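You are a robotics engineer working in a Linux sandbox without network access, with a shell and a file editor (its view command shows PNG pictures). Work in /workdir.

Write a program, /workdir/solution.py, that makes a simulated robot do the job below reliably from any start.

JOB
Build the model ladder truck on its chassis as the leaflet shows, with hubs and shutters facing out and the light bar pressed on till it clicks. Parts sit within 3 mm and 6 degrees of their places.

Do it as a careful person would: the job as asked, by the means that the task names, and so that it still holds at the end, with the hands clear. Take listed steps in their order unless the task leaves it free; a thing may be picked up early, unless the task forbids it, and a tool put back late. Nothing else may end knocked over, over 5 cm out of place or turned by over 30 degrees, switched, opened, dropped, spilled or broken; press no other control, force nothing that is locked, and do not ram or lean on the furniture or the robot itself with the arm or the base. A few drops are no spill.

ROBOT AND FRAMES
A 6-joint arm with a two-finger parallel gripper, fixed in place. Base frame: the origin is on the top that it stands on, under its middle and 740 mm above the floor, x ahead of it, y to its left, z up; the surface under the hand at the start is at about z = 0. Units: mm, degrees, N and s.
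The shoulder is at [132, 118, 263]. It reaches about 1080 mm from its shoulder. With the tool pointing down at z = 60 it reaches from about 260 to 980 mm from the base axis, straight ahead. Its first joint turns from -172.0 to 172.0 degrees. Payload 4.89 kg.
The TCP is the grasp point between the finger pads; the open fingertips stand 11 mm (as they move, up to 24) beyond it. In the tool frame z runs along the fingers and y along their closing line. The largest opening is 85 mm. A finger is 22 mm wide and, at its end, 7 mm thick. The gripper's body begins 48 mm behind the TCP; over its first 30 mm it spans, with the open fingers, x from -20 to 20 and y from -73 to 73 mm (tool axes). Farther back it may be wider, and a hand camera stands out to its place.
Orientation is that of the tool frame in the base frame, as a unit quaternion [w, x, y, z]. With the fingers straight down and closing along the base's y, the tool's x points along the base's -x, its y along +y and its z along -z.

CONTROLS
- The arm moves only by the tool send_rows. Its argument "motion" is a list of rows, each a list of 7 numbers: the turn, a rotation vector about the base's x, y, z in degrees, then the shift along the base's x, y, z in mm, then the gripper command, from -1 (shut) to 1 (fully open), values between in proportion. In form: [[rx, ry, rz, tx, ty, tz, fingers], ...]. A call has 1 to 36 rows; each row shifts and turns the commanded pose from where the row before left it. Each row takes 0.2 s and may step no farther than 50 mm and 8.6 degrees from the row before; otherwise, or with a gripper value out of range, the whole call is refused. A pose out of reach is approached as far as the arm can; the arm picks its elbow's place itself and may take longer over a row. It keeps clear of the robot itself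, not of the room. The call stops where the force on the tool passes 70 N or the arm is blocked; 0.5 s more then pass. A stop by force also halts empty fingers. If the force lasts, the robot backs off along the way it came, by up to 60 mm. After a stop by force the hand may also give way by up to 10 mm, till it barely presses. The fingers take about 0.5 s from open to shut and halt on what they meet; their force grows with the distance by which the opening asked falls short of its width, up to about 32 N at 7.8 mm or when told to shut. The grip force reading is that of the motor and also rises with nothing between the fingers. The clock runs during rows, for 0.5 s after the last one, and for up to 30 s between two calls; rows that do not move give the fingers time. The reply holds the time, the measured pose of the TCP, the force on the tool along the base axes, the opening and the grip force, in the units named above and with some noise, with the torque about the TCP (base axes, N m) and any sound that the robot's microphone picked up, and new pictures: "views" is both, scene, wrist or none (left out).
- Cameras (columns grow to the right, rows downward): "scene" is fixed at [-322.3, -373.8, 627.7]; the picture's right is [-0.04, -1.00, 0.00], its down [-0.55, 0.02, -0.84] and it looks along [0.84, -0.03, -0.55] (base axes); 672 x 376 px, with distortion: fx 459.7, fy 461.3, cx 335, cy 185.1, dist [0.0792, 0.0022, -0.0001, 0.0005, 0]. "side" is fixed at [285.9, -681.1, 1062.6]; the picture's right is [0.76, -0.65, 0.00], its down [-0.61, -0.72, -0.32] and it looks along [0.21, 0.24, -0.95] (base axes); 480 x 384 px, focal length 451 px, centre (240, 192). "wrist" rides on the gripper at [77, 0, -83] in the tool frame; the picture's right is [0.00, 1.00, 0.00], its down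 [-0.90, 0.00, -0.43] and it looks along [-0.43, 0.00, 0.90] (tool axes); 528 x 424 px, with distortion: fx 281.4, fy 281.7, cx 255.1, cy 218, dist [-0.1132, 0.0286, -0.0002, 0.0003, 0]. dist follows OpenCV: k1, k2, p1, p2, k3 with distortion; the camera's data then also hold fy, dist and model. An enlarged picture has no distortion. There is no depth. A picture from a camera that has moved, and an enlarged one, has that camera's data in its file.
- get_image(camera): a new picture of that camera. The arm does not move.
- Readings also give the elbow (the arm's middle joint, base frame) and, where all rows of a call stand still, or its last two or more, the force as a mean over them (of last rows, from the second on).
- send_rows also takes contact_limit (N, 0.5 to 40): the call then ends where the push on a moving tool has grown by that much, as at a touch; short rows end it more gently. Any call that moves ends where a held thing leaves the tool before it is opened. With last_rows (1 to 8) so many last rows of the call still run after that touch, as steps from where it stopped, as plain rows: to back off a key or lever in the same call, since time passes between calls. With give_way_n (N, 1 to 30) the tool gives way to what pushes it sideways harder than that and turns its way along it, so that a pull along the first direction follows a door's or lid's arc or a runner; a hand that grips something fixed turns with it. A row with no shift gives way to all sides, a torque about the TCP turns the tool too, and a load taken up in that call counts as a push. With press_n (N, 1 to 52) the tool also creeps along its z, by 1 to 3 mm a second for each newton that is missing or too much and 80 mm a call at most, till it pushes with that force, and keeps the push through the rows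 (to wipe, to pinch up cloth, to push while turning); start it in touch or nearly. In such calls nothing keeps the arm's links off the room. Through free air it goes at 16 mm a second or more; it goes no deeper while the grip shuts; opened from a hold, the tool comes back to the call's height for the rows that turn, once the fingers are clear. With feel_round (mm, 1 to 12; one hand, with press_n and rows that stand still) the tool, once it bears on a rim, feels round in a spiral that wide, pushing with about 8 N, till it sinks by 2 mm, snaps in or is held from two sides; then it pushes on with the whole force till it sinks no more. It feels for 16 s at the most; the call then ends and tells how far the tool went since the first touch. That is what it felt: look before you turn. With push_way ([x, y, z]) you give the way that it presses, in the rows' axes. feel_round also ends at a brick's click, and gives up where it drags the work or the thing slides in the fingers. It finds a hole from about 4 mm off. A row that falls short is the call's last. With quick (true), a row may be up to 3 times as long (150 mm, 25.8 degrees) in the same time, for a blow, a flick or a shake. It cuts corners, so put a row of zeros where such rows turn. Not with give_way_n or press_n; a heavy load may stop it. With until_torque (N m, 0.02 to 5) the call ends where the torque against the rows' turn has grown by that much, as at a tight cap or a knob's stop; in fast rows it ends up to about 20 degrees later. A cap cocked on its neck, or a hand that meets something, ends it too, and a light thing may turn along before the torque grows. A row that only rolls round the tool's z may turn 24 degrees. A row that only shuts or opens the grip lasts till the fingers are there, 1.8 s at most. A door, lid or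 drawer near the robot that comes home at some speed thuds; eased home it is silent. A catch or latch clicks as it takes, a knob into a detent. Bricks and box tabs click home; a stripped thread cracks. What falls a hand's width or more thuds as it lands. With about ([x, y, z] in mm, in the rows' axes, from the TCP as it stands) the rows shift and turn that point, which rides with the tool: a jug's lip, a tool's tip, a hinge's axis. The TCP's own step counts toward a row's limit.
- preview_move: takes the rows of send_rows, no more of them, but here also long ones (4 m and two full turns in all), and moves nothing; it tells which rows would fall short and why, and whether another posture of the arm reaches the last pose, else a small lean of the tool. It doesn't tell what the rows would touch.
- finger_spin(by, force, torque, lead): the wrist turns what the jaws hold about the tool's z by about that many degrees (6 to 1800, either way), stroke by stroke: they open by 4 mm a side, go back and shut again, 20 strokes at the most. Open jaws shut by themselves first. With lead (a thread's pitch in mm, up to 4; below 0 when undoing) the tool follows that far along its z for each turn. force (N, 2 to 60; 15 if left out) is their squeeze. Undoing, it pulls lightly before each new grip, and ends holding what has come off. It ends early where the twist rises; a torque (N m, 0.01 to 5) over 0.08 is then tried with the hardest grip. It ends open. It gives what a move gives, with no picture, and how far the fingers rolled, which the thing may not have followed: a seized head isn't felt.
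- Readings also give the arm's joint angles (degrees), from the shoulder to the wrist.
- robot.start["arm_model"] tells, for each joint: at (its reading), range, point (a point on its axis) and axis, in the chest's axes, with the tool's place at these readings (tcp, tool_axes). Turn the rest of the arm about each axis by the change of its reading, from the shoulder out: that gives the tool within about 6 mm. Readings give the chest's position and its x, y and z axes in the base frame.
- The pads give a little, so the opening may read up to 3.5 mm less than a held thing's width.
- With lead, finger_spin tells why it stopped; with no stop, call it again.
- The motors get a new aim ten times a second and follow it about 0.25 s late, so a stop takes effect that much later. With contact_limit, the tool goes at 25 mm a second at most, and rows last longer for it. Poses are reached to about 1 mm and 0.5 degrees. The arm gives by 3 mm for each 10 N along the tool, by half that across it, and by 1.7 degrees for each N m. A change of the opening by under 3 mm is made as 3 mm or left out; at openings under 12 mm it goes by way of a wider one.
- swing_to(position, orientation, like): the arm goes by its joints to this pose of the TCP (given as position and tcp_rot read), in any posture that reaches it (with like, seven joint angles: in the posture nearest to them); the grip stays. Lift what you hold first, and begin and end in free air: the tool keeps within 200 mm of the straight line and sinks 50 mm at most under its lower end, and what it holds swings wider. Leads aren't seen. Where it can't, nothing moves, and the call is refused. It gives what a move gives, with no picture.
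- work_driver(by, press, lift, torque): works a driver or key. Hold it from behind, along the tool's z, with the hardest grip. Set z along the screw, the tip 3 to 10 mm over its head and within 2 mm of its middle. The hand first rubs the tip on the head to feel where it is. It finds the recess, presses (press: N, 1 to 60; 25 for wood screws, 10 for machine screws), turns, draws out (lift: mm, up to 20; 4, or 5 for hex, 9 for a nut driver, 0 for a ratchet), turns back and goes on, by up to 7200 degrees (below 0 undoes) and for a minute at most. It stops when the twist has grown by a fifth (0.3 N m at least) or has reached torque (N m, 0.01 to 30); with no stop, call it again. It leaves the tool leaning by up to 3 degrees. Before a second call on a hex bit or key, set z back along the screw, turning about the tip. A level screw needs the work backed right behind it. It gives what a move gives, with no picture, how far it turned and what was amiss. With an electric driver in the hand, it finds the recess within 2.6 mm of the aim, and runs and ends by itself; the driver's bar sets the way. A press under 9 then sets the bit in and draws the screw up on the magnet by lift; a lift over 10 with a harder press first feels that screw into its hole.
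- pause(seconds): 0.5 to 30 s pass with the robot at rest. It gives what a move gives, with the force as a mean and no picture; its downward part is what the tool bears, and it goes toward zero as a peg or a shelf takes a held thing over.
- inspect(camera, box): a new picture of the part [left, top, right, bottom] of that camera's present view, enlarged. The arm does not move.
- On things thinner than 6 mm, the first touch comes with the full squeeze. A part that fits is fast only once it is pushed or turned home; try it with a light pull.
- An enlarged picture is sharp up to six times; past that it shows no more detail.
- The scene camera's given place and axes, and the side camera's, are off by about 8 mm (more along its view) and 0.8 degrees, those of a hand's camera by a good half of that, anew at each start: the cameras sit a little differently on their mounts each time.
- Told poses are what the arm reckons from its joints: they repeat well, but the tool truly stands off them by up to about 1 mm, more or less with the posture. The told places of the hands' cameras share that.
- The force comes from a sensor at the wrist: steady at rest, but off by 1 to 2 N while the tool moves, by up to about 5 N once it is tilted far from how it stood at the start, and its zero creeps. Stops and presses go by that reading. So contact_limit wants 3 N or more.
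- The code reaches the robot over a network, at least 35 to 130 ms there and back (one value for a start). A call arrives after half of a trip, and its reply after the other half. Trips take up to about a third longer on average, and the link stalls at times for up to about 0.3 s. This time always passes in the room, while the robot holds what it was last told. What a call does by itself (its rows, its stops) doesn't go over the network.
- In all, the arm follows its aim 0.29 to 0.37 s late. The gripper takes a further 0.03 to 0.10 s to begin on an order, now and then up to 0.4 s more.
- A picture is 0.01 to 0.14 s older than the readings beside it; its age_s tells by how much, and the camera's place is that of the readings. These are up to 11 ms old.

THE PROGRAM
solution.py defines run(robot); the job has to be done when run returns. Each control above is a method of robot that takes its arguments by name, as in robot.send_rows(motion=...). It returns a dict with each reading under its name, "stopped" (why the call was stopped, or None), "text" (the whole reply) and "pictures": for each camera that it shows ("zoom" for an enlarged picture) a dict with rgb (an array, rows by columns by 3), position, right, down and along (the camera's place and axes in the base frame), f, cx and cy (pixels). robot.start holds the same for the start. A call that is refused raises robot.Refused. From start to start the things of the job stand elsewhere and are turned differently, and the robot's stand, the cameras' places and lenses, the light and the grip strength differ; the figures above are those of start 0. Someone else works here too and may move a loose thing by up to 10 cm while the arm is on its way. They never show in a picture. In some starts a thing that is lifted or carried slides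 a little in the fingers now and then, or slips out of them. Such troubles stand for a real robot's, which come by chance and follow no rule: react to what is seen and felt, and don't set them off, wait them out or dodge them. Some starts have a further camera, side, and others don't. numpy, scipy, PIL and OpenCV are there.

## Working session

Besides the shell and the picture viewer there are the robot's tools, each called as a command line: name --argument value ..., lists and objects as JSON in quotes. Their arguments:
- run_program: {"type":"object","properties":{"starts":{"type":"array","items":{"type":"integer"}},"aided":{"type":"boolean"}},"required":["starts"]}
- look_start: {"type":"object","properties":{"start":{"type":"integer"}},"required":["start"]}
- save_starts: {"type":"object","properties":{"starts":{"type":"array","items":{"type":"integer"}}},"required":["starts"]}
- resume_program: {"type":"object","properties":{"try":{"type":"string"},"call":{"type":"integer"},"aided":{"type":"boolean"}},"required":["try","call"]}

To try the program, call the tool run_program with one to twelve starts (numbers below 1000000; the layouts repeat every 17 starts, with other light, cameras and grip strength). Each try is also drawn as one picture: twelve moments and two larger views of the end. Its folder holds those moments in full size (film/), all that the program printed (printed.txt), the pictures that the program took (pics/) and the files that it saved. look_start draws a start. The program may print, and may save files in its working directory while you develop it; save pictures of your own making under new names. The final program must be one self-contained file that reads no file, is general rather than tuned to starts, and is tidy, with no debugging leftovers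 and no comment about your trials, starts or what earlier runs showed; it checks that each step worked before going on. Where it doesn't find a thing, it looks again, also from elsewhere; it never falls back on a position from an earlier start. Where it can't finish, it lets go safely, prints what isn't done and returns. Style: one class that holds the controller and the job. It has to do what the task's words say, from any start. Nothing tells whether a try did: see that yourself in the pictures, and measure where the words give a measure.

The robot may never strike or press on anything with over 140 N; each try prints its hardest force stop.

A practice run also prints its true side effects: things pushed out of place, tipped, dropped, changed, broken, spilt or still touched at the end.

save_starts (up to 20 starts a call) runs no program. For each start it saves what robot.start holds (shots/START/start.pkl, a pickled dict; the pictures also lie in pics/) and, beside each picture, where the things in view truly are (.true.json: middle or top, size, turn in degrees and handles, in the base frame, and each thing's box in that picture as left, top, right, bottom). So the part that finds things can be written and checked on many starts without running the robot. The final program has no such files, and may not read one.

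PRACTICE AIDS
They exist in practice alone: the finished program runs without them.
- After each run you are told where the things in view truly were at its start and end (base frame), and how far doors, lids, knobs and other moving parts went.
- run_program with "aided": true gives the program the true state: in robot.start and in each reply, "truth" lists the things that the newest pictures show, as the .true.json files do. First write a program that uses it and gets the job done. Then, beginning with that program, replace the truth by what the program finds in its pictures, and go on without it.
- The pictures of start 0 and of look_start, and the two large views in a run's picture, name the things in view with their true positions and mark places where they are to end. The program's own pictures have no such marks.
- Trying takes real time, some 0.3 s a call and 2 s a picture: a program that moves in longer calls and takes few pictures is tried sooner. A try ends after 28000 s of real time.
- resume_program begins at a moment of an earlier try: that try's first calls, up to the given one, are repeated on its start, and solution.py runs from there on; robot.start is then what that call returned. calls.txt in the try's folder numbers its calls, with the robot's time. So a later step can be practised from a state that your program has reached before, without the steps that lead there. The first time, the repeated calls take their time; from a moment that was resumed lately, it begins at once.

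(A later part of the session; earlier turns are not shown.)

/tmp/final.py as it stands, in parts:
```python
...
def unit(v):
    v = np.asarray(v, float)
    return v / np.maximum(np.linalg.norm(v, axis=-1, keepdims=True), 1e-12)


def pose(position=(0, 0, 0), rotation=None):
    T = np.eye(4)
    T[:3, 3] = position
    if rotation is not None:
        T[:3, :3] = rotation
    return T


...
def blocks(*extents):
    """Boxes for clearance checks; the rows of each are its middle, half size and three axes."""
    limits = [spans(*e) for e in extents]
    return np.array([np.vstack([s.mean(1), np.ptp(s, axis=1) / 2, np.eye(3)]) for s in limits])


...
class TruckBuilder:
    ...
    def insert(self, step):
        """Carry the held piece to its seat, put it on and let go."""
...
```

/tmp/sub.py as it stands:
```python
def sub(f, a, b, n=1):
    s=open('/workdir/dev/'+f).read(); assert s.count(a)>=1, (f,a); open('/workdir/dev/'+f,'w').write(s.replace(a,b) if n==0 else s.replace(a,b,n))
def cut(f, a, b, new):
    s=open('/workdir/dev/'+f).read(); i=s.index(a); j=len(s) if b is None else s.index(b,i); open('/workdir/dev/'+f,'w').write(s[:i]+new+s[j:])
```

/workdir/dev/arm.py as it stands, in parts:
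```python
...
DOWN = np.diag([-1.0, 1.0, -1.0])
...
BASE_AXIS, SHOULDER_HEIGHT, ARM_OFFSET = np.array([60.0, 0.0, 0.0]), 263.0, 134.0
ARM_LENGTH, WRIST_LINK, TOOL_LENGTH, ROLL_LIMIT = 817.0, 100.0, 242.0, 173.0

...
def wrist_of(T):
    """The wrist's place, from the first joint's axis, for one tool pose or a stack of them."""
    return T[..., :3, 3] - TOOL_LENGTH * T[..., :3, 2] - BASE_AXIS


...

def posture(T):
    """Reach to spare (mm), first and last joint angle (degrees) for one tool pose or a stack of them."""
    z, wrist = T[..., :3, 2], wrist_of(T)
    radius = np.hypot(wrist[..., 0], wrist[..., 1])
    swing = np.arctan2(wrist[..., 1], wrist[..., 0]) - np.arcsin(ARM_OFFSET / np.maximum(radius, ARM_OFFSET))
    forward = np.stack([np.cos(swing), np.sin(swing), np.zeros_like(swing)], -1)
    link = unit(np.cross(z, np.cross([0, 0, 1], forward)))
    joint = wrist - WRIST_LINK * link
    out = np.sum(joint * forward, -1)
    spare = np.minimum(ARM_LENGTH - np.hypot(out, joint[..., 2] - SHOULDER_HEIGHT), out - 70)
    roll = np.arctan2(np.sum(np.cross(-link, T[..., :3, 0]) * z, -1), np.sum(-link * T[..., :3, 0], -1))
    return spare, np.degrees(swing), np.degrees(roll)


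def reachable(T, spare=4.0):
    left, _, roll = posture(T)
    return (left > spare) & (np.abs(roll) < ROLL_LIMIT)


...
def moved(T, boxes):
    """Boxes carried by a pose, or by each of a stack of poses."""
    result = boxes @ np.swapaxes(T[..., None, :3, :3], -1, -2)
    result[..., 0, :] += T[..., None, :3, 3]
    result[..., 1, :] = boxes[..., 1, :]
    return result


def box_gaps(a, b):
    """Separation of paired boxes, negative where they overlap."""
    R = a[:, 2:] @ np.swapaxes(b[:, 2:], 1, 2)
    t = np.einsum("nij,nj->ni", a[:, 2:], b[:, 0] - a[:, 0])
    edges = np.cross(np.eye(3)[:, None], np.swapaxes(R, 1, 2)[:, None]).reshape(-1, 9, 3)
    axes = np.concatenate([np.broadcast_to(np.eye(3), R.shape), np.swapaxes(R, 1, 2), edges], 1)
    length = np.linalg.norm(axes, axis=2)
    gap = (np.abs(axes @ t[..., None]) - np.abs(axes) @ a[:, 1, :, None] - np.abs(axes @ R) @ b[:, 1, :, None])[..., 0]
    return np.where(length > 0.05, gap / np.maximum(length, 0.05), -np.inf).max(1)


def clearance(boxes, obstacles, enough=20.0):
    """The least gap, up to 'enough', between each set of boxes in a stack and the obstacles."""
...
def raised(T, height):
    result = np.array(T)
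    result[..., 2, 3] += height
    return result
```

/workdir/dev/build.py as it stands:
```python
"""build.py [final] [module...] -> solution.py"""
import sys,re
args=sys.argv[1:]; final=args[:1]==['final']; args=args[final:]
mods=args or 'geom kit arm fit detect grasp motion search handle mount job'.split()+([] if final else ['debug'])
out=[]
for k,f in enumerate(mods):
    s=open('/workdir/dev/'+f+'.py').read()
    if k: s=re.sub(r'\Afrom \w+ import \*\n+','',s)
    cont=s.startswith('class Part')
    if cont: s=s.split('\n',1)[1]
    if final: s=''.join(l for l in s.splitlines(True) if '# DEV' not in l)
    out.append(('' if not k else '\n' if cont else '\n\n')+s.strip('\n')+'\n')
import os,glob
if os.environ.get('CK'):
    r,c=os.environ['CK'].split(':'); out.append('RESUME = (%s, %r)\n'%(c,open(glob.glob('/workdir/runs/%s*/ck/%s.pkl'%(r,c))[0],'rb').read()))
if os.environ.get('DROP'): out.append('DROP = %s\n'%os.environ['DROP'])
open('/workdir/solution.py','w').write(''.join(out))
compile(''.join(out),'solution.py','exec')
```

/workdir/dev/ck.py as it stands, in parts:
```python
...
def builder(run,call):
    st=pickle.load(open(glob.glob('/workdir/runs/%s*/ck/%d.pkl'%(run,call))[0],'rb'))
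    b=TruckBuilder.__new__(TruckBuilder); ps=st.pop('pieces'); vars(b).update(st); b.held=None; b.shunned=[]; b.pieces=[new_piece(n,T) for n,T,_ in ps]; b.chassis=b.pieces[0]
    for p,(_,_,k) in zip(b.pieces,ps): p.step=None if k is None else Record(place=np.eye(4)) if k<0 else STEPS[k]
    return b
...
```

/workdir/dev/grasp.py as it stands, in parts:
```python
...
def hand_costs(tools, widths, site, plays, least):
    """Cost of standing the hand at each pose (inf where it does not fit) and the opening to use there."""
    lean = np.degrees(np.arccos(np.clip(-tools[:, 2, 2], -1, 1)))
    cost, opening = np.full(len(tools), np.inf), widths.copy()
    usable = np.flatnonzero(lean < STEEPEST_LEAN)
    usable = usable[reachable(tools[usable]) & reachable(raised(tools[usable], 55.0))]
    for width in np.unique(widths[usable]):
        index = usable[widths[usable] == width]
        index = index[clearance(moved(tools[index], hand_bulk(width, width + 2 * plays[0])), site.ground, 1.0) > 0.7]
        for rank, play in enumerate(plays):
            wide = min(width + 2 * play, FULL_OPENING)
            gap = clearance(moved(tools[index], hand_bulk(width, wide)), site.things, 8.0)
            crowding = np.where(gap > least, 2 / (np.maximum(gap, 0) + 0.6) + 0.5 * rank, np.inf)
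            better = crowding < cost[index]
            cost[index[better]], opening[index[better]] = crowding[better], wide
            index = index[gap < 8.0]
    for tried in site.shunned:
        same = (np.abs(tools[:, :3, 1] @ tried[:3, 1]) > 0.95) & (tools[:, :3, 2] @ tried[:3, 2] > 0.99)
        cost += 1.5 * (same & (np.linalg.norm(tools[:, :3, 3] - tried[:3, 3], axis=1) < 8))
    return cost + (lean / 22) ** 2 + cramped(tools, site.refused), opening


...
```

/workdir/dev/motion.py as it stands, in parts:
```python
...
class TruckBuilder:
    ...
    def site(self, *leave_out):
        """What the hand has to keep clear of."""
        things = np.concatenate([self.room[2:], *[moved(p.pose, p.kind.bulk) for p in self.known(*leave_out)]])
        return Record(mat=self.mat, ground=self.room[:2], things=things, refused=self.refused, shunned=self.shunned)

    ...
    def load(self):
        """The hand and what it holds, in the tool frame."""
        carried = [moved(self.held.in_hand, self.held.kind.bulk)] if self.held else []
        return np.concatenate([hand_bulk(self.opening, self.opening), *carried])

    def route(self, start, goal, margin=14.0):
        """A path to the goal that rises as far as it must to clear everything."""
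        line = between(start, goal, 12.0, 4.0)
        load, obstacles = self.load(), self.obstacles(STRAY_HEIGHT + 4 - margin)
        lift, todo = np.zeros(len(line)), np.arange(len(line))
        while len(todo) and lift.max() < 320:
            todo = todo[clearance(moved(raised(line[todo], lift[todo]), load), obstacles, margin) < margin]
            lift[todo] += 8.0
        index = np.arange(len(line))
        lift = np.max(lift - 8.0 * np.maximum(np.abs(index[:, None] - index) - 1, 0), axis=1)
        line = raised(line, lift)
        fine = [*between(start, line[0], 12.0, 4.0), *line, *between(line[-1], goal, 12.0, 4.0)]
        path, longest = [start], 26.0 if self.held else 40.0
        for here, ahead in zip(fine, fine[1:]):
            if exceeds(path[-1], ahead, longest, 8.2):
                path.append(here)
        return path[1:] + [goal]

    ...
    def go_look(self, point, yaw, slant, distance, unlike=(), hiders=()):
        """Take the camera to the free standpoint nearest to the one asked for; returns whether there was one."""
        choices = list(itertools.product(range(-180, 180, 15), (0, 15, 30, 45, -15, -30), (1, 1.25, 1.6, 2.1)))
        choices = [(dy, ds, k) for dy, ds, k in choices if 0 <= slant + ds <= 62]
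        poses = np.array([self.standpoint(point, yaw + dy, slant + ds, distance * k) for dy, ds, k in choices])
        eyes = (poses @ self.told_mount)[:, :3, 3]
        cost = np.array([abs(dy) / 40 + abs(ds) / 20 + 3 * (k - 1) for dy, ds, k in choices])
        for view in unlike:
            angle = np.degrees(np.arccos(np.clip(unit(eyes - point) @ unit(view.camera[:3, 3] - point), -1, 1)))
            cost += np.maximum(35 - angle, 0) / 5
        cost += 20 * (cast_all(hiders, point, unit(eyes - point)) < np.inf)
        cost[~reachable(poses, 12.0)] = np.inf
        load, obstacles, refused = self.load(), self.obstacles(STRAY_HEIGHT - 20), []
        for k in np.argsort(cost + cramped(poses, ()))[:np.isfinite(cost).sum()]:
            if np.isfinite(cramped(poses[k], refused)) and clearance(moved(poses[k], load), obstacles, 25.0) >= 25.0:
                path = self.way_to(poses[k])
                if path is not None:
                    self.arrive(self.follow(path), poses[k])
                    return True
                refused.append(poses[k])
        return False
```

```bash
cd /workdir && python - <<'E'
import sys; sys.path.insert(0,'dev')
from sub import *
cut('arm.py','def posture(T):','def reachable(','''def wrist_links(T):
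    """For tool poses: the first joint's angle (radians), the level axes along and across the arm, the wrist link's
    direction and the place where that link starts, from the first joint's axis."""
    wrist = wrist_of(T)
    radius = np.hypot(wrist[..., 0], wrist[..., 1])
    swing = np.arctan2(wrist[..., 1], wrist[..., 0]) - np.arcsin(ARM_OFFSET / np.maximum(radius, ARM_OFFSET))
    forward = np.stack([np.cos(swing), np.sin(swing), np.zeros_like(swing)], -1)
    across = np.cross([0, 0, 1], forward)
    link = unit(np.cross(T[..., :3, 2], across))
    return swing, forward, across, link, wrist - WRIST_LINK * link


def posture(T):
    """Reach to spare (mm), first and last joint angle (degrees) for one tool pose or a stack of them."""
    swing, forward, _, link, joint = wrist_links(T)
    out = np.sum(joint * forward, -1)
    spare = np.minimum(UPPER_ARM + FOREARM - np.hypot(out, joint[..., 2] - SHOULDER_HEIGHT), out - 70)
    roll = np.arctan2(np.sum(np.cross(-link, T[..., :3, 0]) * T[..., :3, 2], -1), np.sum(-link * T[..., :3, 0], -1))
    return spare, np.degrees(swing), np.degrees(roll)


def arm_bulk(T):
    """Boxes round the wrist's two housings and the forearm, for one tool pose or a stack of them."""
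    _, _, across, link, joint = wrist_links(T)
    back = [0, 0, SHOULDER_HEIGHT] + ARM_OFFSET * across - joint
    span = np.linalg.norm(back, axis=-1, keepdims=True)
    bend = np.arccos(np.clip((FOREARM ** 2 + span ** 2 - UPPER_ARM ** 2) / (2 * FOREARM * span), -1, 1))
    along = (np.cos(bend) * back + np.sin(bend) * np.cross(across, back)) / span
    members = [(joint + 22 * link, (78, 40, 40), link), (joint - 95 * across, (40, 95, 40), link),
               (joint - 127 * across + FOREARM / 2 * along, (FOREARM / 2, 45, 45), along)]
    return np.stack([np.stack(np.broadcast_arrays(BASE_AXIS + middle, half, axis, across, np.cross(axis, across)), -2)
                     for middle, half, axis in members], -3)


''')
sub('arm.py','ARM_LENGTH, WRIST_LINK, TOOL_LENGTH, ROLL_LIMIT = 817.0,','UPPER_ARM, FOREARM, WRIST_LINK, TOOL_LENGTH, ROLL_LIMIT = 425.0, 392.0,')
sub('arm.py','def box_gaps(','''def with_arm(T, boxes):
    """Boxes carried by the tool, together with the arm behind it."""
    return np.concatenate([moved(T, boxes), arm_bulk(T)], -3)


def box_gaps(''')
sub('grasp.py','''    for width in np.unique(widths[usable]):
''','''    usable = usable[clearance(arm_bulk(tools[usable]), site.things, 4.0) > 2.0]
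    for width in np.unique(widths[usable]):
''')
sub('motion.py','clearance(moved(raised(line[todo], lift[todo]), load), obstacles, margin)','clearance(with_arm(raised(line[todo], lift[todo]), load), obstacles, margin)')
sub('motion.py','clearance(moved(poses[k], load), obstacles, 25.0) >= 25.0','clearance(with_arm(poses[k], load), obstacles, 25.0) >= 25.0')
E
python dev/build.py; python - <<'E'
import sys,os; sys.path.insert(0,'/workdir/dev')
from ck import *
print(arm_bulk(pose((569.2,-153.7,303.6),DOWN))[2], 'elbow should be 104.9 -19 685')
B=arm_bulk(pose((569.2,-153.7,303.6),DOWN))[2]; print(B[0]+196*B[2])
print(clearance(arm_bulk(np.zeros((0,4,4))),blocks((1,1,1))))
# how near did the arm come in earlier runs?
for run in ['029_start113','028_start108','028_start102','027_start16','028_start110']:
    tools=pickle.load(open('/workdir/runs/%s/tools.pkl'%run,'rb'))[0]; cks=sorted(int(f[:-4]) for f in os.listdir('/workdir/runs/%s/ck'%run)); out=[]
    for c0,c1 in zip(cks,cks[1:]+[9999]):
        b=builder(run,c0); cs=[c for c in tools if c0<c<=c1]
        if cs:
            g=clearance(arm_bulk(np.array([tools[c] for c in cs])),b.site().things,60); out+=[(c,round(x)) for c,x in zip(cs,g) if x<25]
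    print(run,out)
E
cat dev/t_far.py | head -32
```

```text
[[ 261.35 -114.64  615.41]
 [ 196.     45.     45.  ]
 [  -0.8     0.49    0.36]
 [   0.52    0.85   -0.  ]
 [  -0.3     0.19   -0.93]] elbow should be 104.9 -19 685
[105.   -19.26 685.23]
[]
029_start113 [(961, 20), (977, 19), (1020, 19), (1063, 20), (1106, 21)]
028_start108 []
028_start102 []
027_start16 []
028_start110 []
"""plan all steps of all layouts offline; list what is not plain"""
import sys,time; sys.path.insert(0,'/workdir/dev')
from ck import *
def one(L):
    name,mat,C,things=L; b=TruckBuilder.__new__(TruckBuilder); b.mat=mat; b.furnish([1]); b.held=None; b.refused=[]; b.shunned=[]
    b.chassis=new_piece('chassis',C); b.chassis.step=Record(place=np.eye(4)); b.pieces=[b.chassis]; lines=[]
    for n,T in things:
        if n=='cradled wheel': b.pieces+=[new_piece('wheel',T),new_piece('cradle',T)]
        elif n!='chassis': b.pieces.append(new_piece(n,T))
    for step in STEPS:
        p=b.next_piece(step); seat=b.seat_of(step); txt=''; odd=False
        if ONLY and step.name not in ONLY: p.pose=seat; p.step=step; continue
        for hop in range(4):
            t0=time.time(); site=b.site(p); c=middle_of(p)
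            m=plan_move(p.kind,p.pose,seat,site) or plan_snatch(p.kind,p.pose,site)
            txt+=' r%.0f a%.0f'%(np.hypot(*c[:2]),(heading(p.pose[:3,0])-heading(c)+90)%180-90)
            if m is None: txt+=' NONE'; odd=True; break
            tip=m.grip[:3,3]+m.grip[:3,2]*tip_reach(m.width); lean=np.degrees(np.arccos(-m.tool[2,2].clip(-1,1)))
            sk=apart(m.tool,p.pose@m.grip)[1]
            txt+=' [w%.0f+%.0f tip %s lean %.0f%s c%.1f]'%(m.width,m.opening-m.width,np.round(tip),lean,'' if m.square else ' SNATCH %.0f tilt %.0f dir %s %.0fs'%(sk,np.degrees(np.arcsin(m.tool[2,1])),np.round(m.grip[:3,1],2),time.time()-t0),m.cost)
            odd|=not m.square or hop>0
            if not m.square or m.spare is None: break
            p.pose=settled(p.kind,m.spare,mat[2,3])
        p.pose=seat; p.step=step
        if odd: lines.append(f'{name} {step.name}{txt}')
    return lines
ONLY=sys.argv[1:]
if __name__=='__main__':
    from multiprocessing import Pool
    for l in Pool(2).map(one,pickle.load(open('/workdir/dev/layouts.pkl','rb'))):
        if l: print('\n'.join(l))
```

```bash
cd /workdir && ls dev && wc -l dev/*.py
```

```text
arm.py
base.py
build.py
cal1.pkl
ck.py
dd.py
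debug.py
detect.py
fit.py
fit_bar.pkl
fit_bell.pkl
fit_bumper.pkl
fit_deck.pkl
fit_floor.pkl
fit_house.pkl
fit_locker.pkl
fit_lower.pkl
fit_pivot.pkl
fit_rest.pkl
fit_roof.pkl
fit_shell.pkl
fit_tank.pkl
fit_upper.pkl
fit_wheel.pkl
geom.py
grasp.py
handle.py
job.py
kit.py
layouts.pkl
layouts.py
lint.py
m_ch.py
m_p.py
meas.py
mont.py
motion.py
mount.py
pmodels.py
rect.py
rr.py
search.py
show.py
sub.py
sum.py
t.py
t_bell.py
t_far.py
t_mat.py
t_plan.py
x_inner.py
x_survey.py
x_track.py
   164 dev/arm.py
    93 dev/base.py
    18 dev/build.py
    20 dev/ck.py
    22 dev/dd.py
    66 dev/debug.py
   334 dev/detect.py
    69 dev/fit.py
   353 dev/geom.py
   231 dev/grasp.py
   148 dev/handle.py
   152 dev/job.py
   225 dev/kit.py
    30 dev/layouts.py
    20 dev/lint.py
    19 dev/m_ch.py
    23 dev/m_p.py
    60 dev/meas.py
     8 dev/mont.py
   212 dev/motion.py
   192 dev/mount.py
    75 dev/pmodels.py
    19 dev/rect.py
    13 dev/rr.py
   196 dev/search.py
     6 dev/show.py
     4 dev/sub.py
    10 dev/sum.py
    10 dev/t.py
    16 dev/t_bell.py
    31 dev/t_far.py
    10 dev/t_mat.py
    23 dev/t_plan.py
    18 dev/x_inner.py
    19 dev/x_survey.py
    15 dev/x_track.py
  2924 total
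```

```bash
cd /workdir && cat dev/job.py
```

```text
class Part5:
    # ------------------------------------------------------------ the steps

    def plan(self, piece, step):
        """A way to take the piece that the arm can really follow: squarely if it can be, else roughly."""
        for _ in range(12):
            site = self.site(piece)
            move = step and plan_move(piece.kind, piece.pose, self.seat_of(step), site)
            move = move or plan_snatch(piece.kind, piece.pose, site)
            if move is None:
                break
            log("plan w%.0f+%.0f" % (move.width, move.opening - move.width), "tip", move.grip[:3, 3] + move.grip[:3, 2] * tip_reach(move.width), "dir", move.grip[:3, 2], "lean %.0f" % np.degrees(np.arccos(-move.tool[2, 2].clip(-1, 1))), "cost", move.cost, "" if move.spare is None else move.spare[2, :4], "" if move.square else "SNATCH")  # DEV
            if self.way_to(move.tool) is not None:
                return move
            self.refused.append(move.tool)
        raise RuntimeError(f"there is no way to take the {piece.name}")

    def recover(self, step):
        """After a mishap, get the hand free and empty."""
        for _ in range(4):
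            try:
                if self.held and not self.holds(self.held):
                    width = self.held.width
                    self.lose(self.held)
                    self.set_opening(width + 7)
                if self.held:
                    self.draw_off(step)
                self.rise(50.0)
                if not self.chassis.sure:
                    self.find_truck()
                if self.held:
                    self.put_down()
                return
            except TROUBLES as trouble:
                log("  more trouble", trouble)  # DEV
                print(f"While recovering: {trouble}.")
        raise RuntimeError("the hand could not be freed")

    def next_piece(self, step):
        """The loose piece to use for a step: one that has gone astray, else the nearest to the seat."""
        seat = self.seat_of(step)
        return min((p for p in self.loose() if p.name == step.name),
                   key=lambda p: -1.0 if p.pose is None else apart(p.pose, seat)[0])

    def advance(self, piece, step, may_push):
        """Bring a piece one stage nearer to its seat; returns whether it should now be in it."""
        seat = self.seat_of(step)
        if piece.pose is None and piece.fallen and np.linalg.norm((piece.last_seen - seat[:3, 3])[:2]) < 70:
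            piece.pose = seat
        self.locate(piece)
        distance, angle = self.misfit(piece, step)
        if may_push and piece.kind.way[2] and distance < piece.kind.entry + 1 and angle < 8:
            self.push_home(piece, step)
            return True
        move = self.plan(piece, step)
        self.pick(piece, move)
        self.draw_off(step)
        self.rise(35.0)
        self.sight_hold()
        if move.spare is not None or not move.square:
            self.put_down(move.spare)
            return False
        self.insert(step)
        return True

    def mount(self, step):
        """Do one step of the leaflet, trying again after mishaps."""
        self.shunned, troubles = [], 0
        for attempt in range(14):
            piece = self.next_piece(step)
            try:
                if troubles > 1 and piece.pose is not None:
                    self.search_near(middle_of(piece))
                if self.advance(piece, step, attempt % 3 < 2) and self.check(piece, step):
                    piece.step = step
                    return
                troubles = 0
            except TROUBLES as trouble:
                log("TROUBLE", trouble, *([] if isinstance(trouble, RuntimeError) else [traceback.format_exc()[-700:]]))  # DEV
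                print(f"At the {step.name}: {trouble}.")
                troubles += 1
                self.recover(step)
        raise RuntimeError(f"the {step.name} could not be mounted")

    def inspect_truck(self):
        """Look the truck over from both sides; returns the pieces that are not in their places."""
        views, T = [], self.chassis.pose
        for side, x in [(1, -75), (1, 55), (-1, 55), (-1, -75)]:
            point = apply(T, (x, 0, 60))
            if self.go_look(point, heading(side * T[:3, 1]), 48, 240.0):
                views.append(self.photograph(point, 85.0))
        self.sight_truck(views)
        doubtful, hosts = [], [step.host for step in STEPS]
        for piece in (p for p in self.mounted()[1:] if p.name not in hosts):
            seat = self.seat_of(piece.step)
            seen = appraise(views, piece.kind.model, seat, spread(1, 1, 1.5, 1), (2, 1.2, 0.6, 0.4), self.bodies(piece))
            log("final", piece.name, rated(seen), off(seen.pose, seat), off(seen.pose, self.chassis.pose @ piece.step.place)[:3])  # DEV
            if seen.count > 60 and (seen.rating < 0.32 or exceeds(seen.pose, seat, 2.4, 4.5)):
                doubtful.append(piece)
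        snap("final", views, KIT["bell"].model, np.eye(4))  # DEV
        amiss = []
        for piece in doubtful:
            step, piece.step = piece.step, None
            if self.check(piece, step):
                piece.step = step
            else:
                amiss.append((piece, step))
        return amiss

    def is_free(self, piece, step):
        """Whether a piece can be taken off its seat without lifting others."""
        others = np.concatenate([moved(p.pose, p.kind.bulk) for p in self.mounted()[1:]])
        return clearance(moved(shifted(self.seat_of(step), -8 * self.way_of(step)), piece.kind.bulk), others) > -1.5

    def undone(self):
        return [step for step in STEPS if not any(p.step is step for p in self.pieces)]

    def build(self):
        self.get_bearings()
        for _ in range(3):
            for step in self.undone():
                checkpoint(self, step)  # DEV
                self.mount(step)
            checkpoint(self, Record(name="end"))  # DEV
            for piece, step in self.inspect_truck():
                if not self.is_free(piece, step):
                    raise RuntimeError(f"the {piece.name} is out of place under other parts")
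            if not self.undone():
                return

    def stand_clear(self):
        """End with the hand empty and well above the work."""
        if self.held and self.holds(self.held):
            self.release()
        self.held = None
        self.set_opening(max(self.opening, 30.0))
        self.follow(between(self.target, raised(self.target, max(10.0, 260 - self.tool[2, 3])), 20.0, 6.0)[1:])

    def work(self):
        for action in (self.build, self.stand_clear):
            try:
                action()
            except (*TROUBLES, LookupError) as trouble:
                log("FAILED", traceback.format_exc()[-500:])  # DEV
                print(f"Stopped: {trouble}.")
        missing = ", ".join(step.name for step in self.undone())
        print(f"Not mounted: {missing}." if missing else "The truck is built.")


def run(robot):
    return dev_run(robot)  # DEV
    TruckBuilder(robot).work()
```

```bash
cd /workdir && cat dev/mount.py
```

```text
class Part4:
    # ------------------------------------------------------------ mounting

    def seat_of(self, step):
        """Where a step's part belongs, going by the part that bears it."""
        host = next((p for p in self.mounted() if p.name == step.host), self.chassis)
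        return host.pose @ inverse(host.step.place) @ step.place

    def way_of(self, step):
        """The direction in which a step's part goes on."""
        return self.seat_of(step)[:3, :3] @ KIT[step.name].way

    def tool_for(self, step):
        """The tool pose that seats the held piece, in that of its alike turns which suits the hand best."""
        piece = self.held
        holds = [piece.in_hand @ A for A in piece.kind.alike]
        tools = np.array([self.seat_of(step) @ inverse(T) for T in holds])
        widths = np.full(len(tools), piece.width)
        cost, _ = hand_costs(raised(tools, piece.kind.let_go + 1.5), widths, self.site(), [3.5], -0.3)
        if not np.isfinite(cost.min()):
            raise RuntimeError(f"the {piece.name} cannot be seated as it is held")
        piece.in_hand, piece.gripped = holds[cost.argmin()], piece.gripped @ piece.kind.alike[cost.argmin()]
        return tools[cost.argmin()]

    def aim(self, step, views):
        """Look at the held piece and the truck from here; returns the tool pose that seats the piece."""
        views.append(self.sight_hold(60.0))
        if not self.held.sure:
            raise RuntimeError(f"the {step.name} sits oddly in the fingers")
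        self.sight_truck(views)
        for host in (p for p in self.mounted() if p.name == step.host):
            doubt = spread(0.05, 0.4, 0.4, 0.1)
            host.pose = fit(views, host.kind.model, host.pose, doubt, (0.6, 0.4, 0.3), self.bodies(host)).pose
        return self.seat_of(step) @ inverse(self.held.in_hand)

    def stand_off(self, goal):
        """A small sideways shift that keeps the held piece off its neighbours on the way down to the goal."""
        axes = self.chassis.pose[:3, :2]
        shifts = [axes @ s for s in itertools.product((0, 1.2, -1.2, 2.2, -2.2), repeat=2)]
        bulk, things = moved(self.held.in_hand, self.held.kind.bulk), self.site().things
        gaps = [clearance(moved(np.array([raised(shifted(goal, s), h) for h in (0, 10, 20)]), bulk), things, 2.6).min()
                for s in shifts]
        return shifts[np.argmax(gaps - 0.3 * np.linalg.norm(shifts, axis=1))]

    def draw_off(self, step):
        """Take the held piece back to where it is clear of its seat, if it is on it."""
        part, way = self.held.kind, self.way_of(step)
        offset = apply(self.tool @ self.held.in_hand, part.model.middle) - apply(self.seat_of(step), part.model.middle)
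        if np.linalg.norm(offset) < part.entry + 5:
            self.glide(shifted(self.target, -way * (part.entry + 6 + offset @ way)), 2.0)

    def clicked(self):
        return "snap" in self.heard or "click" in self.heard

    def press(self, way, goal):
        """Press ever harder along the way until there is a click, then ease off."""
        for force in (12, 20, 28, 36, 44, 52):
            if not self.clicked() and self.short_of(goal, way) > -2.5:
                self.follow([self.target] * 6, press_n=force, push_way=way.tolist())
                log("  press", force, self.short_of(goal, way), self.force, self.opening, self.heard)  # DEV
        for _ in range(6):
            if -self.force @ way > 3:
                self.follow(between(self.target, shifted(self.target, 0.27 * (self.force @ way) * way), 2.0, 1.0)[1:])

    def centre(self, step):
        """Shift the seated piece within its play towards its place on the chassis, so that offsets do not add up."""
        offset = (self.chassis.pose @ step.place @ inverse(self.held.in_hand) - self.tool)[:2, 3]
        log("  centre", offset)  # DEV
        self.follow([shifted(self.target, [*np.clip(offset, -1.3, 1.3), 0])] * 2)

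    def lower_on(self, step, views):
        """Lower the held piece on to its pegs, rubbing it in if it catches; returns whether it went on."""
        piece, way = self.held, self.way_of(step)
        part, seated = piece.kind, max(2.0, piece.kind.let_go + 0.6)
        for probe in PROBES:
            goal = shifted(self.aim(step, views), self.seat_of(step)[:3, :2] @ probe)
            gate = shifted(goal, -way * (part.entry + 1.5))
            self.approach(gate, way)
            self.heard = ""
            self.feel(shifted(goal, 3 * way), 4.0)
            log("  touch, short", self.short_of(goal, way), self.force, off(self.tool, goal))  # DEV
            if self.short_of(goal, way) > seated + 0.5:
                twist = min(2.0, np.degrees(1.3 / part.model.radius))
                self.follow(helix(self.target, way, 1.8, 1.3, 0.3, twist), contact_limit=7.0)
                log("  rubbed, short", self.short_of(goal, way), self.force, off(self.tool, goal))  # DEV
            self.push(way, max(self.short_of(goal, way), 0) + 6, 8.0)
            if part.snaps and self.short_of(goal, way) < 4:
                self.press(way, goal)
                piece.clicked = self.clicked()
            log("  pushed, short", self.short_of(goal, way), self.force, off(self.tool, goal))  # DEV
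            if piece.clicked or self.short_of(goal, way) < seated + part.snaps:
                self.centre(step)
                return True
            self.draw_off(step)
            views = []
        return False

    def slide_on(self, step, views):
        """Work the held wheel on to its axle, going by pictures, as the truck slides away under a slight push."""
        part, way = self.held.kind, self.way_of(step)
        across, berth = np.cross(way, DOWNWARD), self.chassis.pose
        for aside, up in PROBES:
            if exceeds(self.chassis.pose, berth, 12, 5):
                break
            goal = shifted(self.aim(step, views), aside * across)
            self.push(DOWNWARD, self.short_of(goal, DOWNWARD) + 5, 3.0)
            log("  base at", self.short_of(goal, DOWNWARD), self.force)  # DEV
            goal = raised(goal, np.clip(self.short_of(goal, DOWNWARD) + 0.6, -2, 2) + 0.5 * up)
            self.glide(shifted(goal, -way * (part.entry + 6)), 2.0)
            gate = shifted(goal, -way * (part.entry + 1.2))
            self.approach(gate, way)
            log("  at gate", off(self.tool, gate), self.force)  # DEV
            self.follow(helix(gate, way, 6.0, 0.7), contact_limit=7.0)
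            for _ in range(3):
                short = self.short_of(self.aim(step, []), way)
                log("  short", short, self.force, off(self.tool, goal))  # DEV
                if short < 0.8:
                    return True
                if short > part.entry - 1.8:
                    break
                self.follow(helix(self.target, way, short + 0.5, 0.4), contact_limit=7.0)
            self.draw_off(step)
            self.glide(raised(self.target, 3.0))
            views = []
        return False

    def insert(self, step):
        """Carry the held piece to its seat, put it on and let go."""
        piece, views, way = self.held, [], self.way_of(step)
        sideways = way @ DOWNWARD < 0.5
        back = -way * (piece.kind.entry + 6) - DOWNWARD * 3 * sideways
        seated = self.tool_for(step)
        self.travel(raised(shifted(seated, back), 40.0))
        goal = shifted(self.aim(step, views), back)
        goal = shifted(goal, self.stand_off(goal))
        self.glide(raised(goal, 40.0))
        self.shunned.append(seated)
        self.approach(goal, DOWNWARD)
        if not (self.slide_on if sideways else self.lower_on)(step, views):
            raise RuntimeError(f"the {piece.name} does not go on")
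        self.let_go(piece.width + 7)

    def push_home(self, piece, step):
        """Push down with the fingertips on a piece that stands proud of its seat."""
        part, way = piece.kind, self.way_of(step)
        opening = 0.0 if part.snaps else max(0.0, np.ptp(part.holds[0].patch[1]) - 9)
        tip = pose((0, 0, part.model.high[2] + tip_reach(opening)))
        tools = np.array([self.seat_of(step) @ tip @ pose(rotation=turn("z", yaw) @ turn("y", lean) @ DOWN)
                          for yaw in (0, 180) for lean in (0, 10, -10)])
        cost, _ = hand_costs(raised(tools, 2.0), np.full(len(tools), opening), self.site(piece), [0.0], -2.0)
        goal = tools[cost.argmin()]
        self.set_opening(opening)
        self.travel(raised(goal, 25.0))
        self.approach(raised(goal, 14.0), way)
        self.heard = ""
        self.push(way, 38.0, 12.0)
        if part.snaps:
            self.press(way, goal)
            piece.clicked = piece.clicked or self.clicked() or self.short_of(goal, way) < 0.8
        log("  pushed home", self.short_of(goal, way), self.force)  # DEV
        self.rise(40.0)

    def misfit(self, piece, step):
        """How far (mm, degrees) a piece is from its seat, in the nearest of its alike turns."""
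        middle = pose(piece.kind.model.middle)
        return min((apart(piece.pose @ T @ middle, self.seat_of(step) @ middle) for T in piece.kind.alike), key=sum)

    def check(self, piece, step):
        """Measure a piece that has been put on; returns whether it sits in its place, the right way round."""
        part, seat = piece.kind, self.seat_of(step)
        point, radius = apply(seat, part.model.middle), max(60.0, part.model.radius + 15)
        inward = heading(self.chassis.pose[:3, 1] * (1 if step.place[1, 3] <= 0 else -1))
        views = [self.photograph(point, radius)] if apart(self.tool, seat)[0] < 120 else []
        for yaw in (0, 45, -45):
            if self.go_look(point, inward + yaw, 50, max(185.0, 2.6 * part.model.radius), views, self.bodies(piece)):
                views.append(self.photograph(point, radius))
            if len(views) > 1:
                break
        self.sight_truck(views, [(part.model, seat)])
        seat, others = self.seat_of(step), self.bodies(piece)
        doubt, tolerances = spread(2, 2, 2, 2), (2.5, 1.5, 0.8, 0.5, 0.3)
        placed_right = appraise(views, part.model, seat, doubt, tolerances, others)
        seen = best_variant(views, part, part.mistakes, placed_right, doubt, tolerances, others)
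        seen = seen if seen.evidence > placed_right.evidence + 12 else placed_right
        log("check", piece.name, rated(seen), off(seen.pose, seat))  # DEV
        snap("check " + piece.name, views, part.model, seen.pose, others)  # DEV
        piece.pose = seen.pose
        distance, angle = self.misfit(piece, step)
        if seen.rating < 0.32 or distance > 2.2 or angle > 4.0:
            return False
        piece.pose = fit(views, part.model, seen.pose, spread(0.03, 1, 0.5, 0.1), (0.5, 0.3), others, seat).pose
        return piece.clicked or not part.snaps
```

```bash
cd /workdir && cat dev/handle.py
```

```text
class Part3:
    # ------------------------------------------------------------ handling

    def feel(self, goal, limit, step=1.0):
        """Go straight to the goal until something pushes back; returns how far short of it the tool stands."""
        way = unit(goal[:3, 3] - self.target[:3, 3])
        self.follow(between(self.target, goal, step, 1.0)[1:], contact_limit=limit)
        return (goal[:3, 3] - self.tool[:3, 3]) @ way

    def push(self, way, distance, limit):
        self.feel(shifted(self.target, way * distance), limit)

    def short_of(self, goal, way):
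        return (goal[:3, 3] - self.tool[:3, 3]) @ way

    def approach(self, goal, way):
        """Feel along the way to the goal in stages, each of which corrects what the one before has left."""
        for left in (6.0, 2.5, 0.0):
            stage = shifted(goal, -left * way)
            if (not left or self.short_of(stage, way) > 1.5) and self.feel(stage, 6.0, 4.0 if left > 3 else 1.5) > 2.2:
                raise RuntimeError(f"the hand met something {self.short_of(goal, way):.0f} mm before its goal")

    def rise(self, height):
        """Lift the hand, gently at first."""
        path = [raised(self.target, h) for h in [2, 5, 9, *np.arange(15, height, 14), height]]
        self.arrive(self.follow(path), path[-1])

    def pinch(self):
        """By how much the fingers are kept from the opening asked for."""
        return self.opening - (self.grip + 1) * FULL_OPENING / 2

    def squeeze(self, piece):
        """Shut the fingers in small steps until they press firmly; their full force would break a thin part."""
        while self.opening > piece.width - 4.5 and self.pinch() < piece.kind.squeeze - 1.2:
            self.set_opening(self.opening - piece.kind.squeeze)

    def holds(self, piece):
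        return self.pinch() > 1.2 and self.opening > piece.width - 4.5

    def pick(self, piece, move):
        """Take a measured piece, after a last look that it still lies there."""
        model, others = piece.kind.model, self.bodies(piece)
        tips = move.tool[2, 3] + move.tool[2, 2] * tip_reach(move.width) - PAD_WIDTH / 2 * abs(move.tool[2, 0])
        height = max(apply(piece.pose, model.corners)[:, 2].max() + 12, self.mat[2, 3] + STRAY_HEIGHT + 5) - tips
        way = unit(np.cross(np.cross(move.tool[:3, 1], DOWNWARD), move.tool[:3, 1]))
        back = way * (height + move.opening / 2 * abs(move.tool[2, 1])) / way[2]
        self.grip = 2 * move.opening / FULL_OPENING - 1
        self.travel(shifted(move.tool, back))
        view = self.photograph(middle_of(piece), model.radius + 15)
        seen = appraise([view], model, piece.pose, spread(0.2, 1, 1, 0.25), (1.2, 0.8, 0.5, 0.35), others)
        log("pick", piece.name, rated(seen), off(seen.pose, piece.pose))  # DEV
        snap("pick " + piece.name, [view], model, seen.pose, others)  # DEV
        if seen.count > 25 and seen.rating < 0.35:
            raise RuntimeError(f"the {piece.name} is not where it was")
        goal = seen.pose @ inverse(piece.pose) @ move.tool
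        piece.pose = seen.pose
        self.glide(shifted(goal, back))
        self.shunned.append(goal)
        self.approach(goal, way)
        piece.width = move.width
        self.set_opening(move.span + 0.3)
        self.squeeze(piece)
        log("  shut", self.opening, self.pinch(), "of", move.width, "at", off(self.tool, goal), self.force)  # DEV
        if not self.holds(piece) or (move.square and self.opening > move.width + 2):
            self.set_opening(move.opening)
            raise RuntimeError(f"the fingers did not get the {piece.name}")
        self.shunned.pop()
        missed = difference(inverse(self.tool) @ goal, np.eye(4)) * [0, 1, 0, 1, 0, 1]
        self.held = piece
        piece.gripped = piece.in_hand = nudged(np.eye(4), missed) @ inverse(move.grip)
        piece.taken_at = apply(piece.in_hand, model.middle)
        piece.fallen = piece.fallen or not move.square

    def sight_hold(self, radius=0.0):
        """Measure how the held piece sits between the fingers, where it may have slid; returns the view."""
        piece = self.held
        model = piece.kind.model
        self.squeeze(piece)
        view = self.photograph(apply(self.tool @ piece.in_hand, model.middle), max(radius, model.radius + 15))
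        if not self.holds(piece):
            raise RuntimeError(f"the {piece.name} has left the fingers")
        frame = inverse(view.tool)
        own = Record(**{**vars(view), "camera": frame @ view.camera})
        own.blockers = [(fingers, np.eye(4)) for fingers, _ in view.blockers]
        others = [(body, frame @ T) for body, T in self.bodies()]
        firm = np.r_[np.radians([0.4, 0.7, 0.4]), 0.4, 0.4, 0.3]
        seen = appraise([own], model, piece.in_hand, firm, (0.8, 0.5, 0.3, 0.25), others, piece.gripped)
        d = difference(seen.pose, piece.in_hand)  # DEV
        log("  hold", rated(seen), d[3:], np.degrees(d[:3]), self.opening)  # DEV
        tips = np.array([0, 0, tip_reach(piece.width) - 4])
        gain = 0.9 if exceeds(seen.pose, piece.gripped, 1.2, 1.8) else 1.12
        for angles, slack in (((0,), 1.2), ((-12, 0, 12), 10.0)):
            loose = np.r_[np.radians([0.8, slack, 0.8]), 4, 0.5, 4]
            starts = [shifted(T, (x, 0, z)) @ piece.in_hand for T in about("y", *angles, point=tips)
                      for x, z in [(0, 0), (0, 4), (4, 0), (-4, 0)]]
            slid = max((appraise([own], model, T, loose, (2.5, 1.5, 0.8, 0.5, 0.3, 0.25), others) for T in starts),
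                       key=lambda r: r.evidence)
            uphill = (apply(slid.pose, model.middle) - piece.taken_at) @ self.tool[2, :3] > 1.0
            clearer = slid.count > 35 and slid.support > seen.support + (0.2 if uphill else -0.03)
            if slid.support * slid.count > gain * seen.support * seen.count + 4 and not clearer: log("  slid refused", "from s%.2f n%d to" % (seen.support, seen.count), rated(slid), difference(slid.pose, piece.in_hand)[3:], uphill)  # DEV
            if clearer and slid.support * slid.count > gain * seen.support * seen.count + 4:
                d = difference(slid.pose, piece.in_hand)  # DEV
                log("  slid", slack, "from s%.2f n%d to" % (seen.support, seen.count), rated(slid), d[3:], np.degrees(d[:3]))  # DEV
                seen, piece.gripped = slid, slid.pose
            gain = 1.12
        snap("hold " + piece.name, [own], model, seen.pose, others)  # DEV
        piece.sure = seen.count < 25 or seen.support > 0.35
        if piece.sure:
            piece.in_hand = seen.pose
        view.blockers.append((model, view.tool @ piece.in_hand))
        return view

    def let_go(self, opening):
        piece = self.held
        piece.pose, self.held = self.tool @ piece.in_hand, None
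        self.set_opening(opening)
        self.rise(50.0)

    def release(self):
        """Set down what is held wherever the hand is."""
        self.push(DOWNWARD, self.tool[2, 3] - self.mat[2, 3], 3.5)
        piece = self.held
        self.let_go(self.opening + 10)
        piece.fallen = True

    def put_down(self, wish=None):
        """Lay the held piece on the mat: as wished or, failing that, at another free place."""
        piece, site = self.held, self.site()
        options = [] if wish is None else [(wish, -30.0)]
        for face in piece.kind.faces:
            for place in spare_places(piece.kind, face, site, self.tool[:3, 3]):
                options += [(T, cost + 8 * (1 - face[2, 2])) for T, cost in releases(piece.kind, place)]
        places, price = (np.array(column) for column in zip(*options or [(np.eye(4), np.inf)]))
        tools = places @ inverse(piece.in_hand)
        cost, opening = hand_costs(raised(tools, 1.5), np.full(len(tools), piece.width), site, FINGER_PLAY, 1.2)
        usable = np.argsort(cost + price)[:min(20, np.isfinite(cost + price).sum())]
        k = next((k for k in usable if self.way_to(tools[k]) is not None), None)
        if k is None:
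            raise RuntimeError(f"there is no place to lay the {piece.name} down")
        self.travel(raised(tools[k], STRAY_HEIGHT + 6))
        self.sight_hold()
        goal = places[k] @ inverse(piece.in_hand)
        self.glide(raised(goal, STRAY_HEIGHT + 6))
        self.approach(raised(goal, 10.0), DOWNWARD)
        self.push(DOWNWARD, 24.0, 3.5)
        log("put down", piece.name, k, self.short_of(goal, DOWNWARD), self.force)  # DEV
        self.let_go(max(opening[k], self.opening + 5))
        piece.pose = settled(piece.kind, piece.pose, self.mat[2, 3])
```

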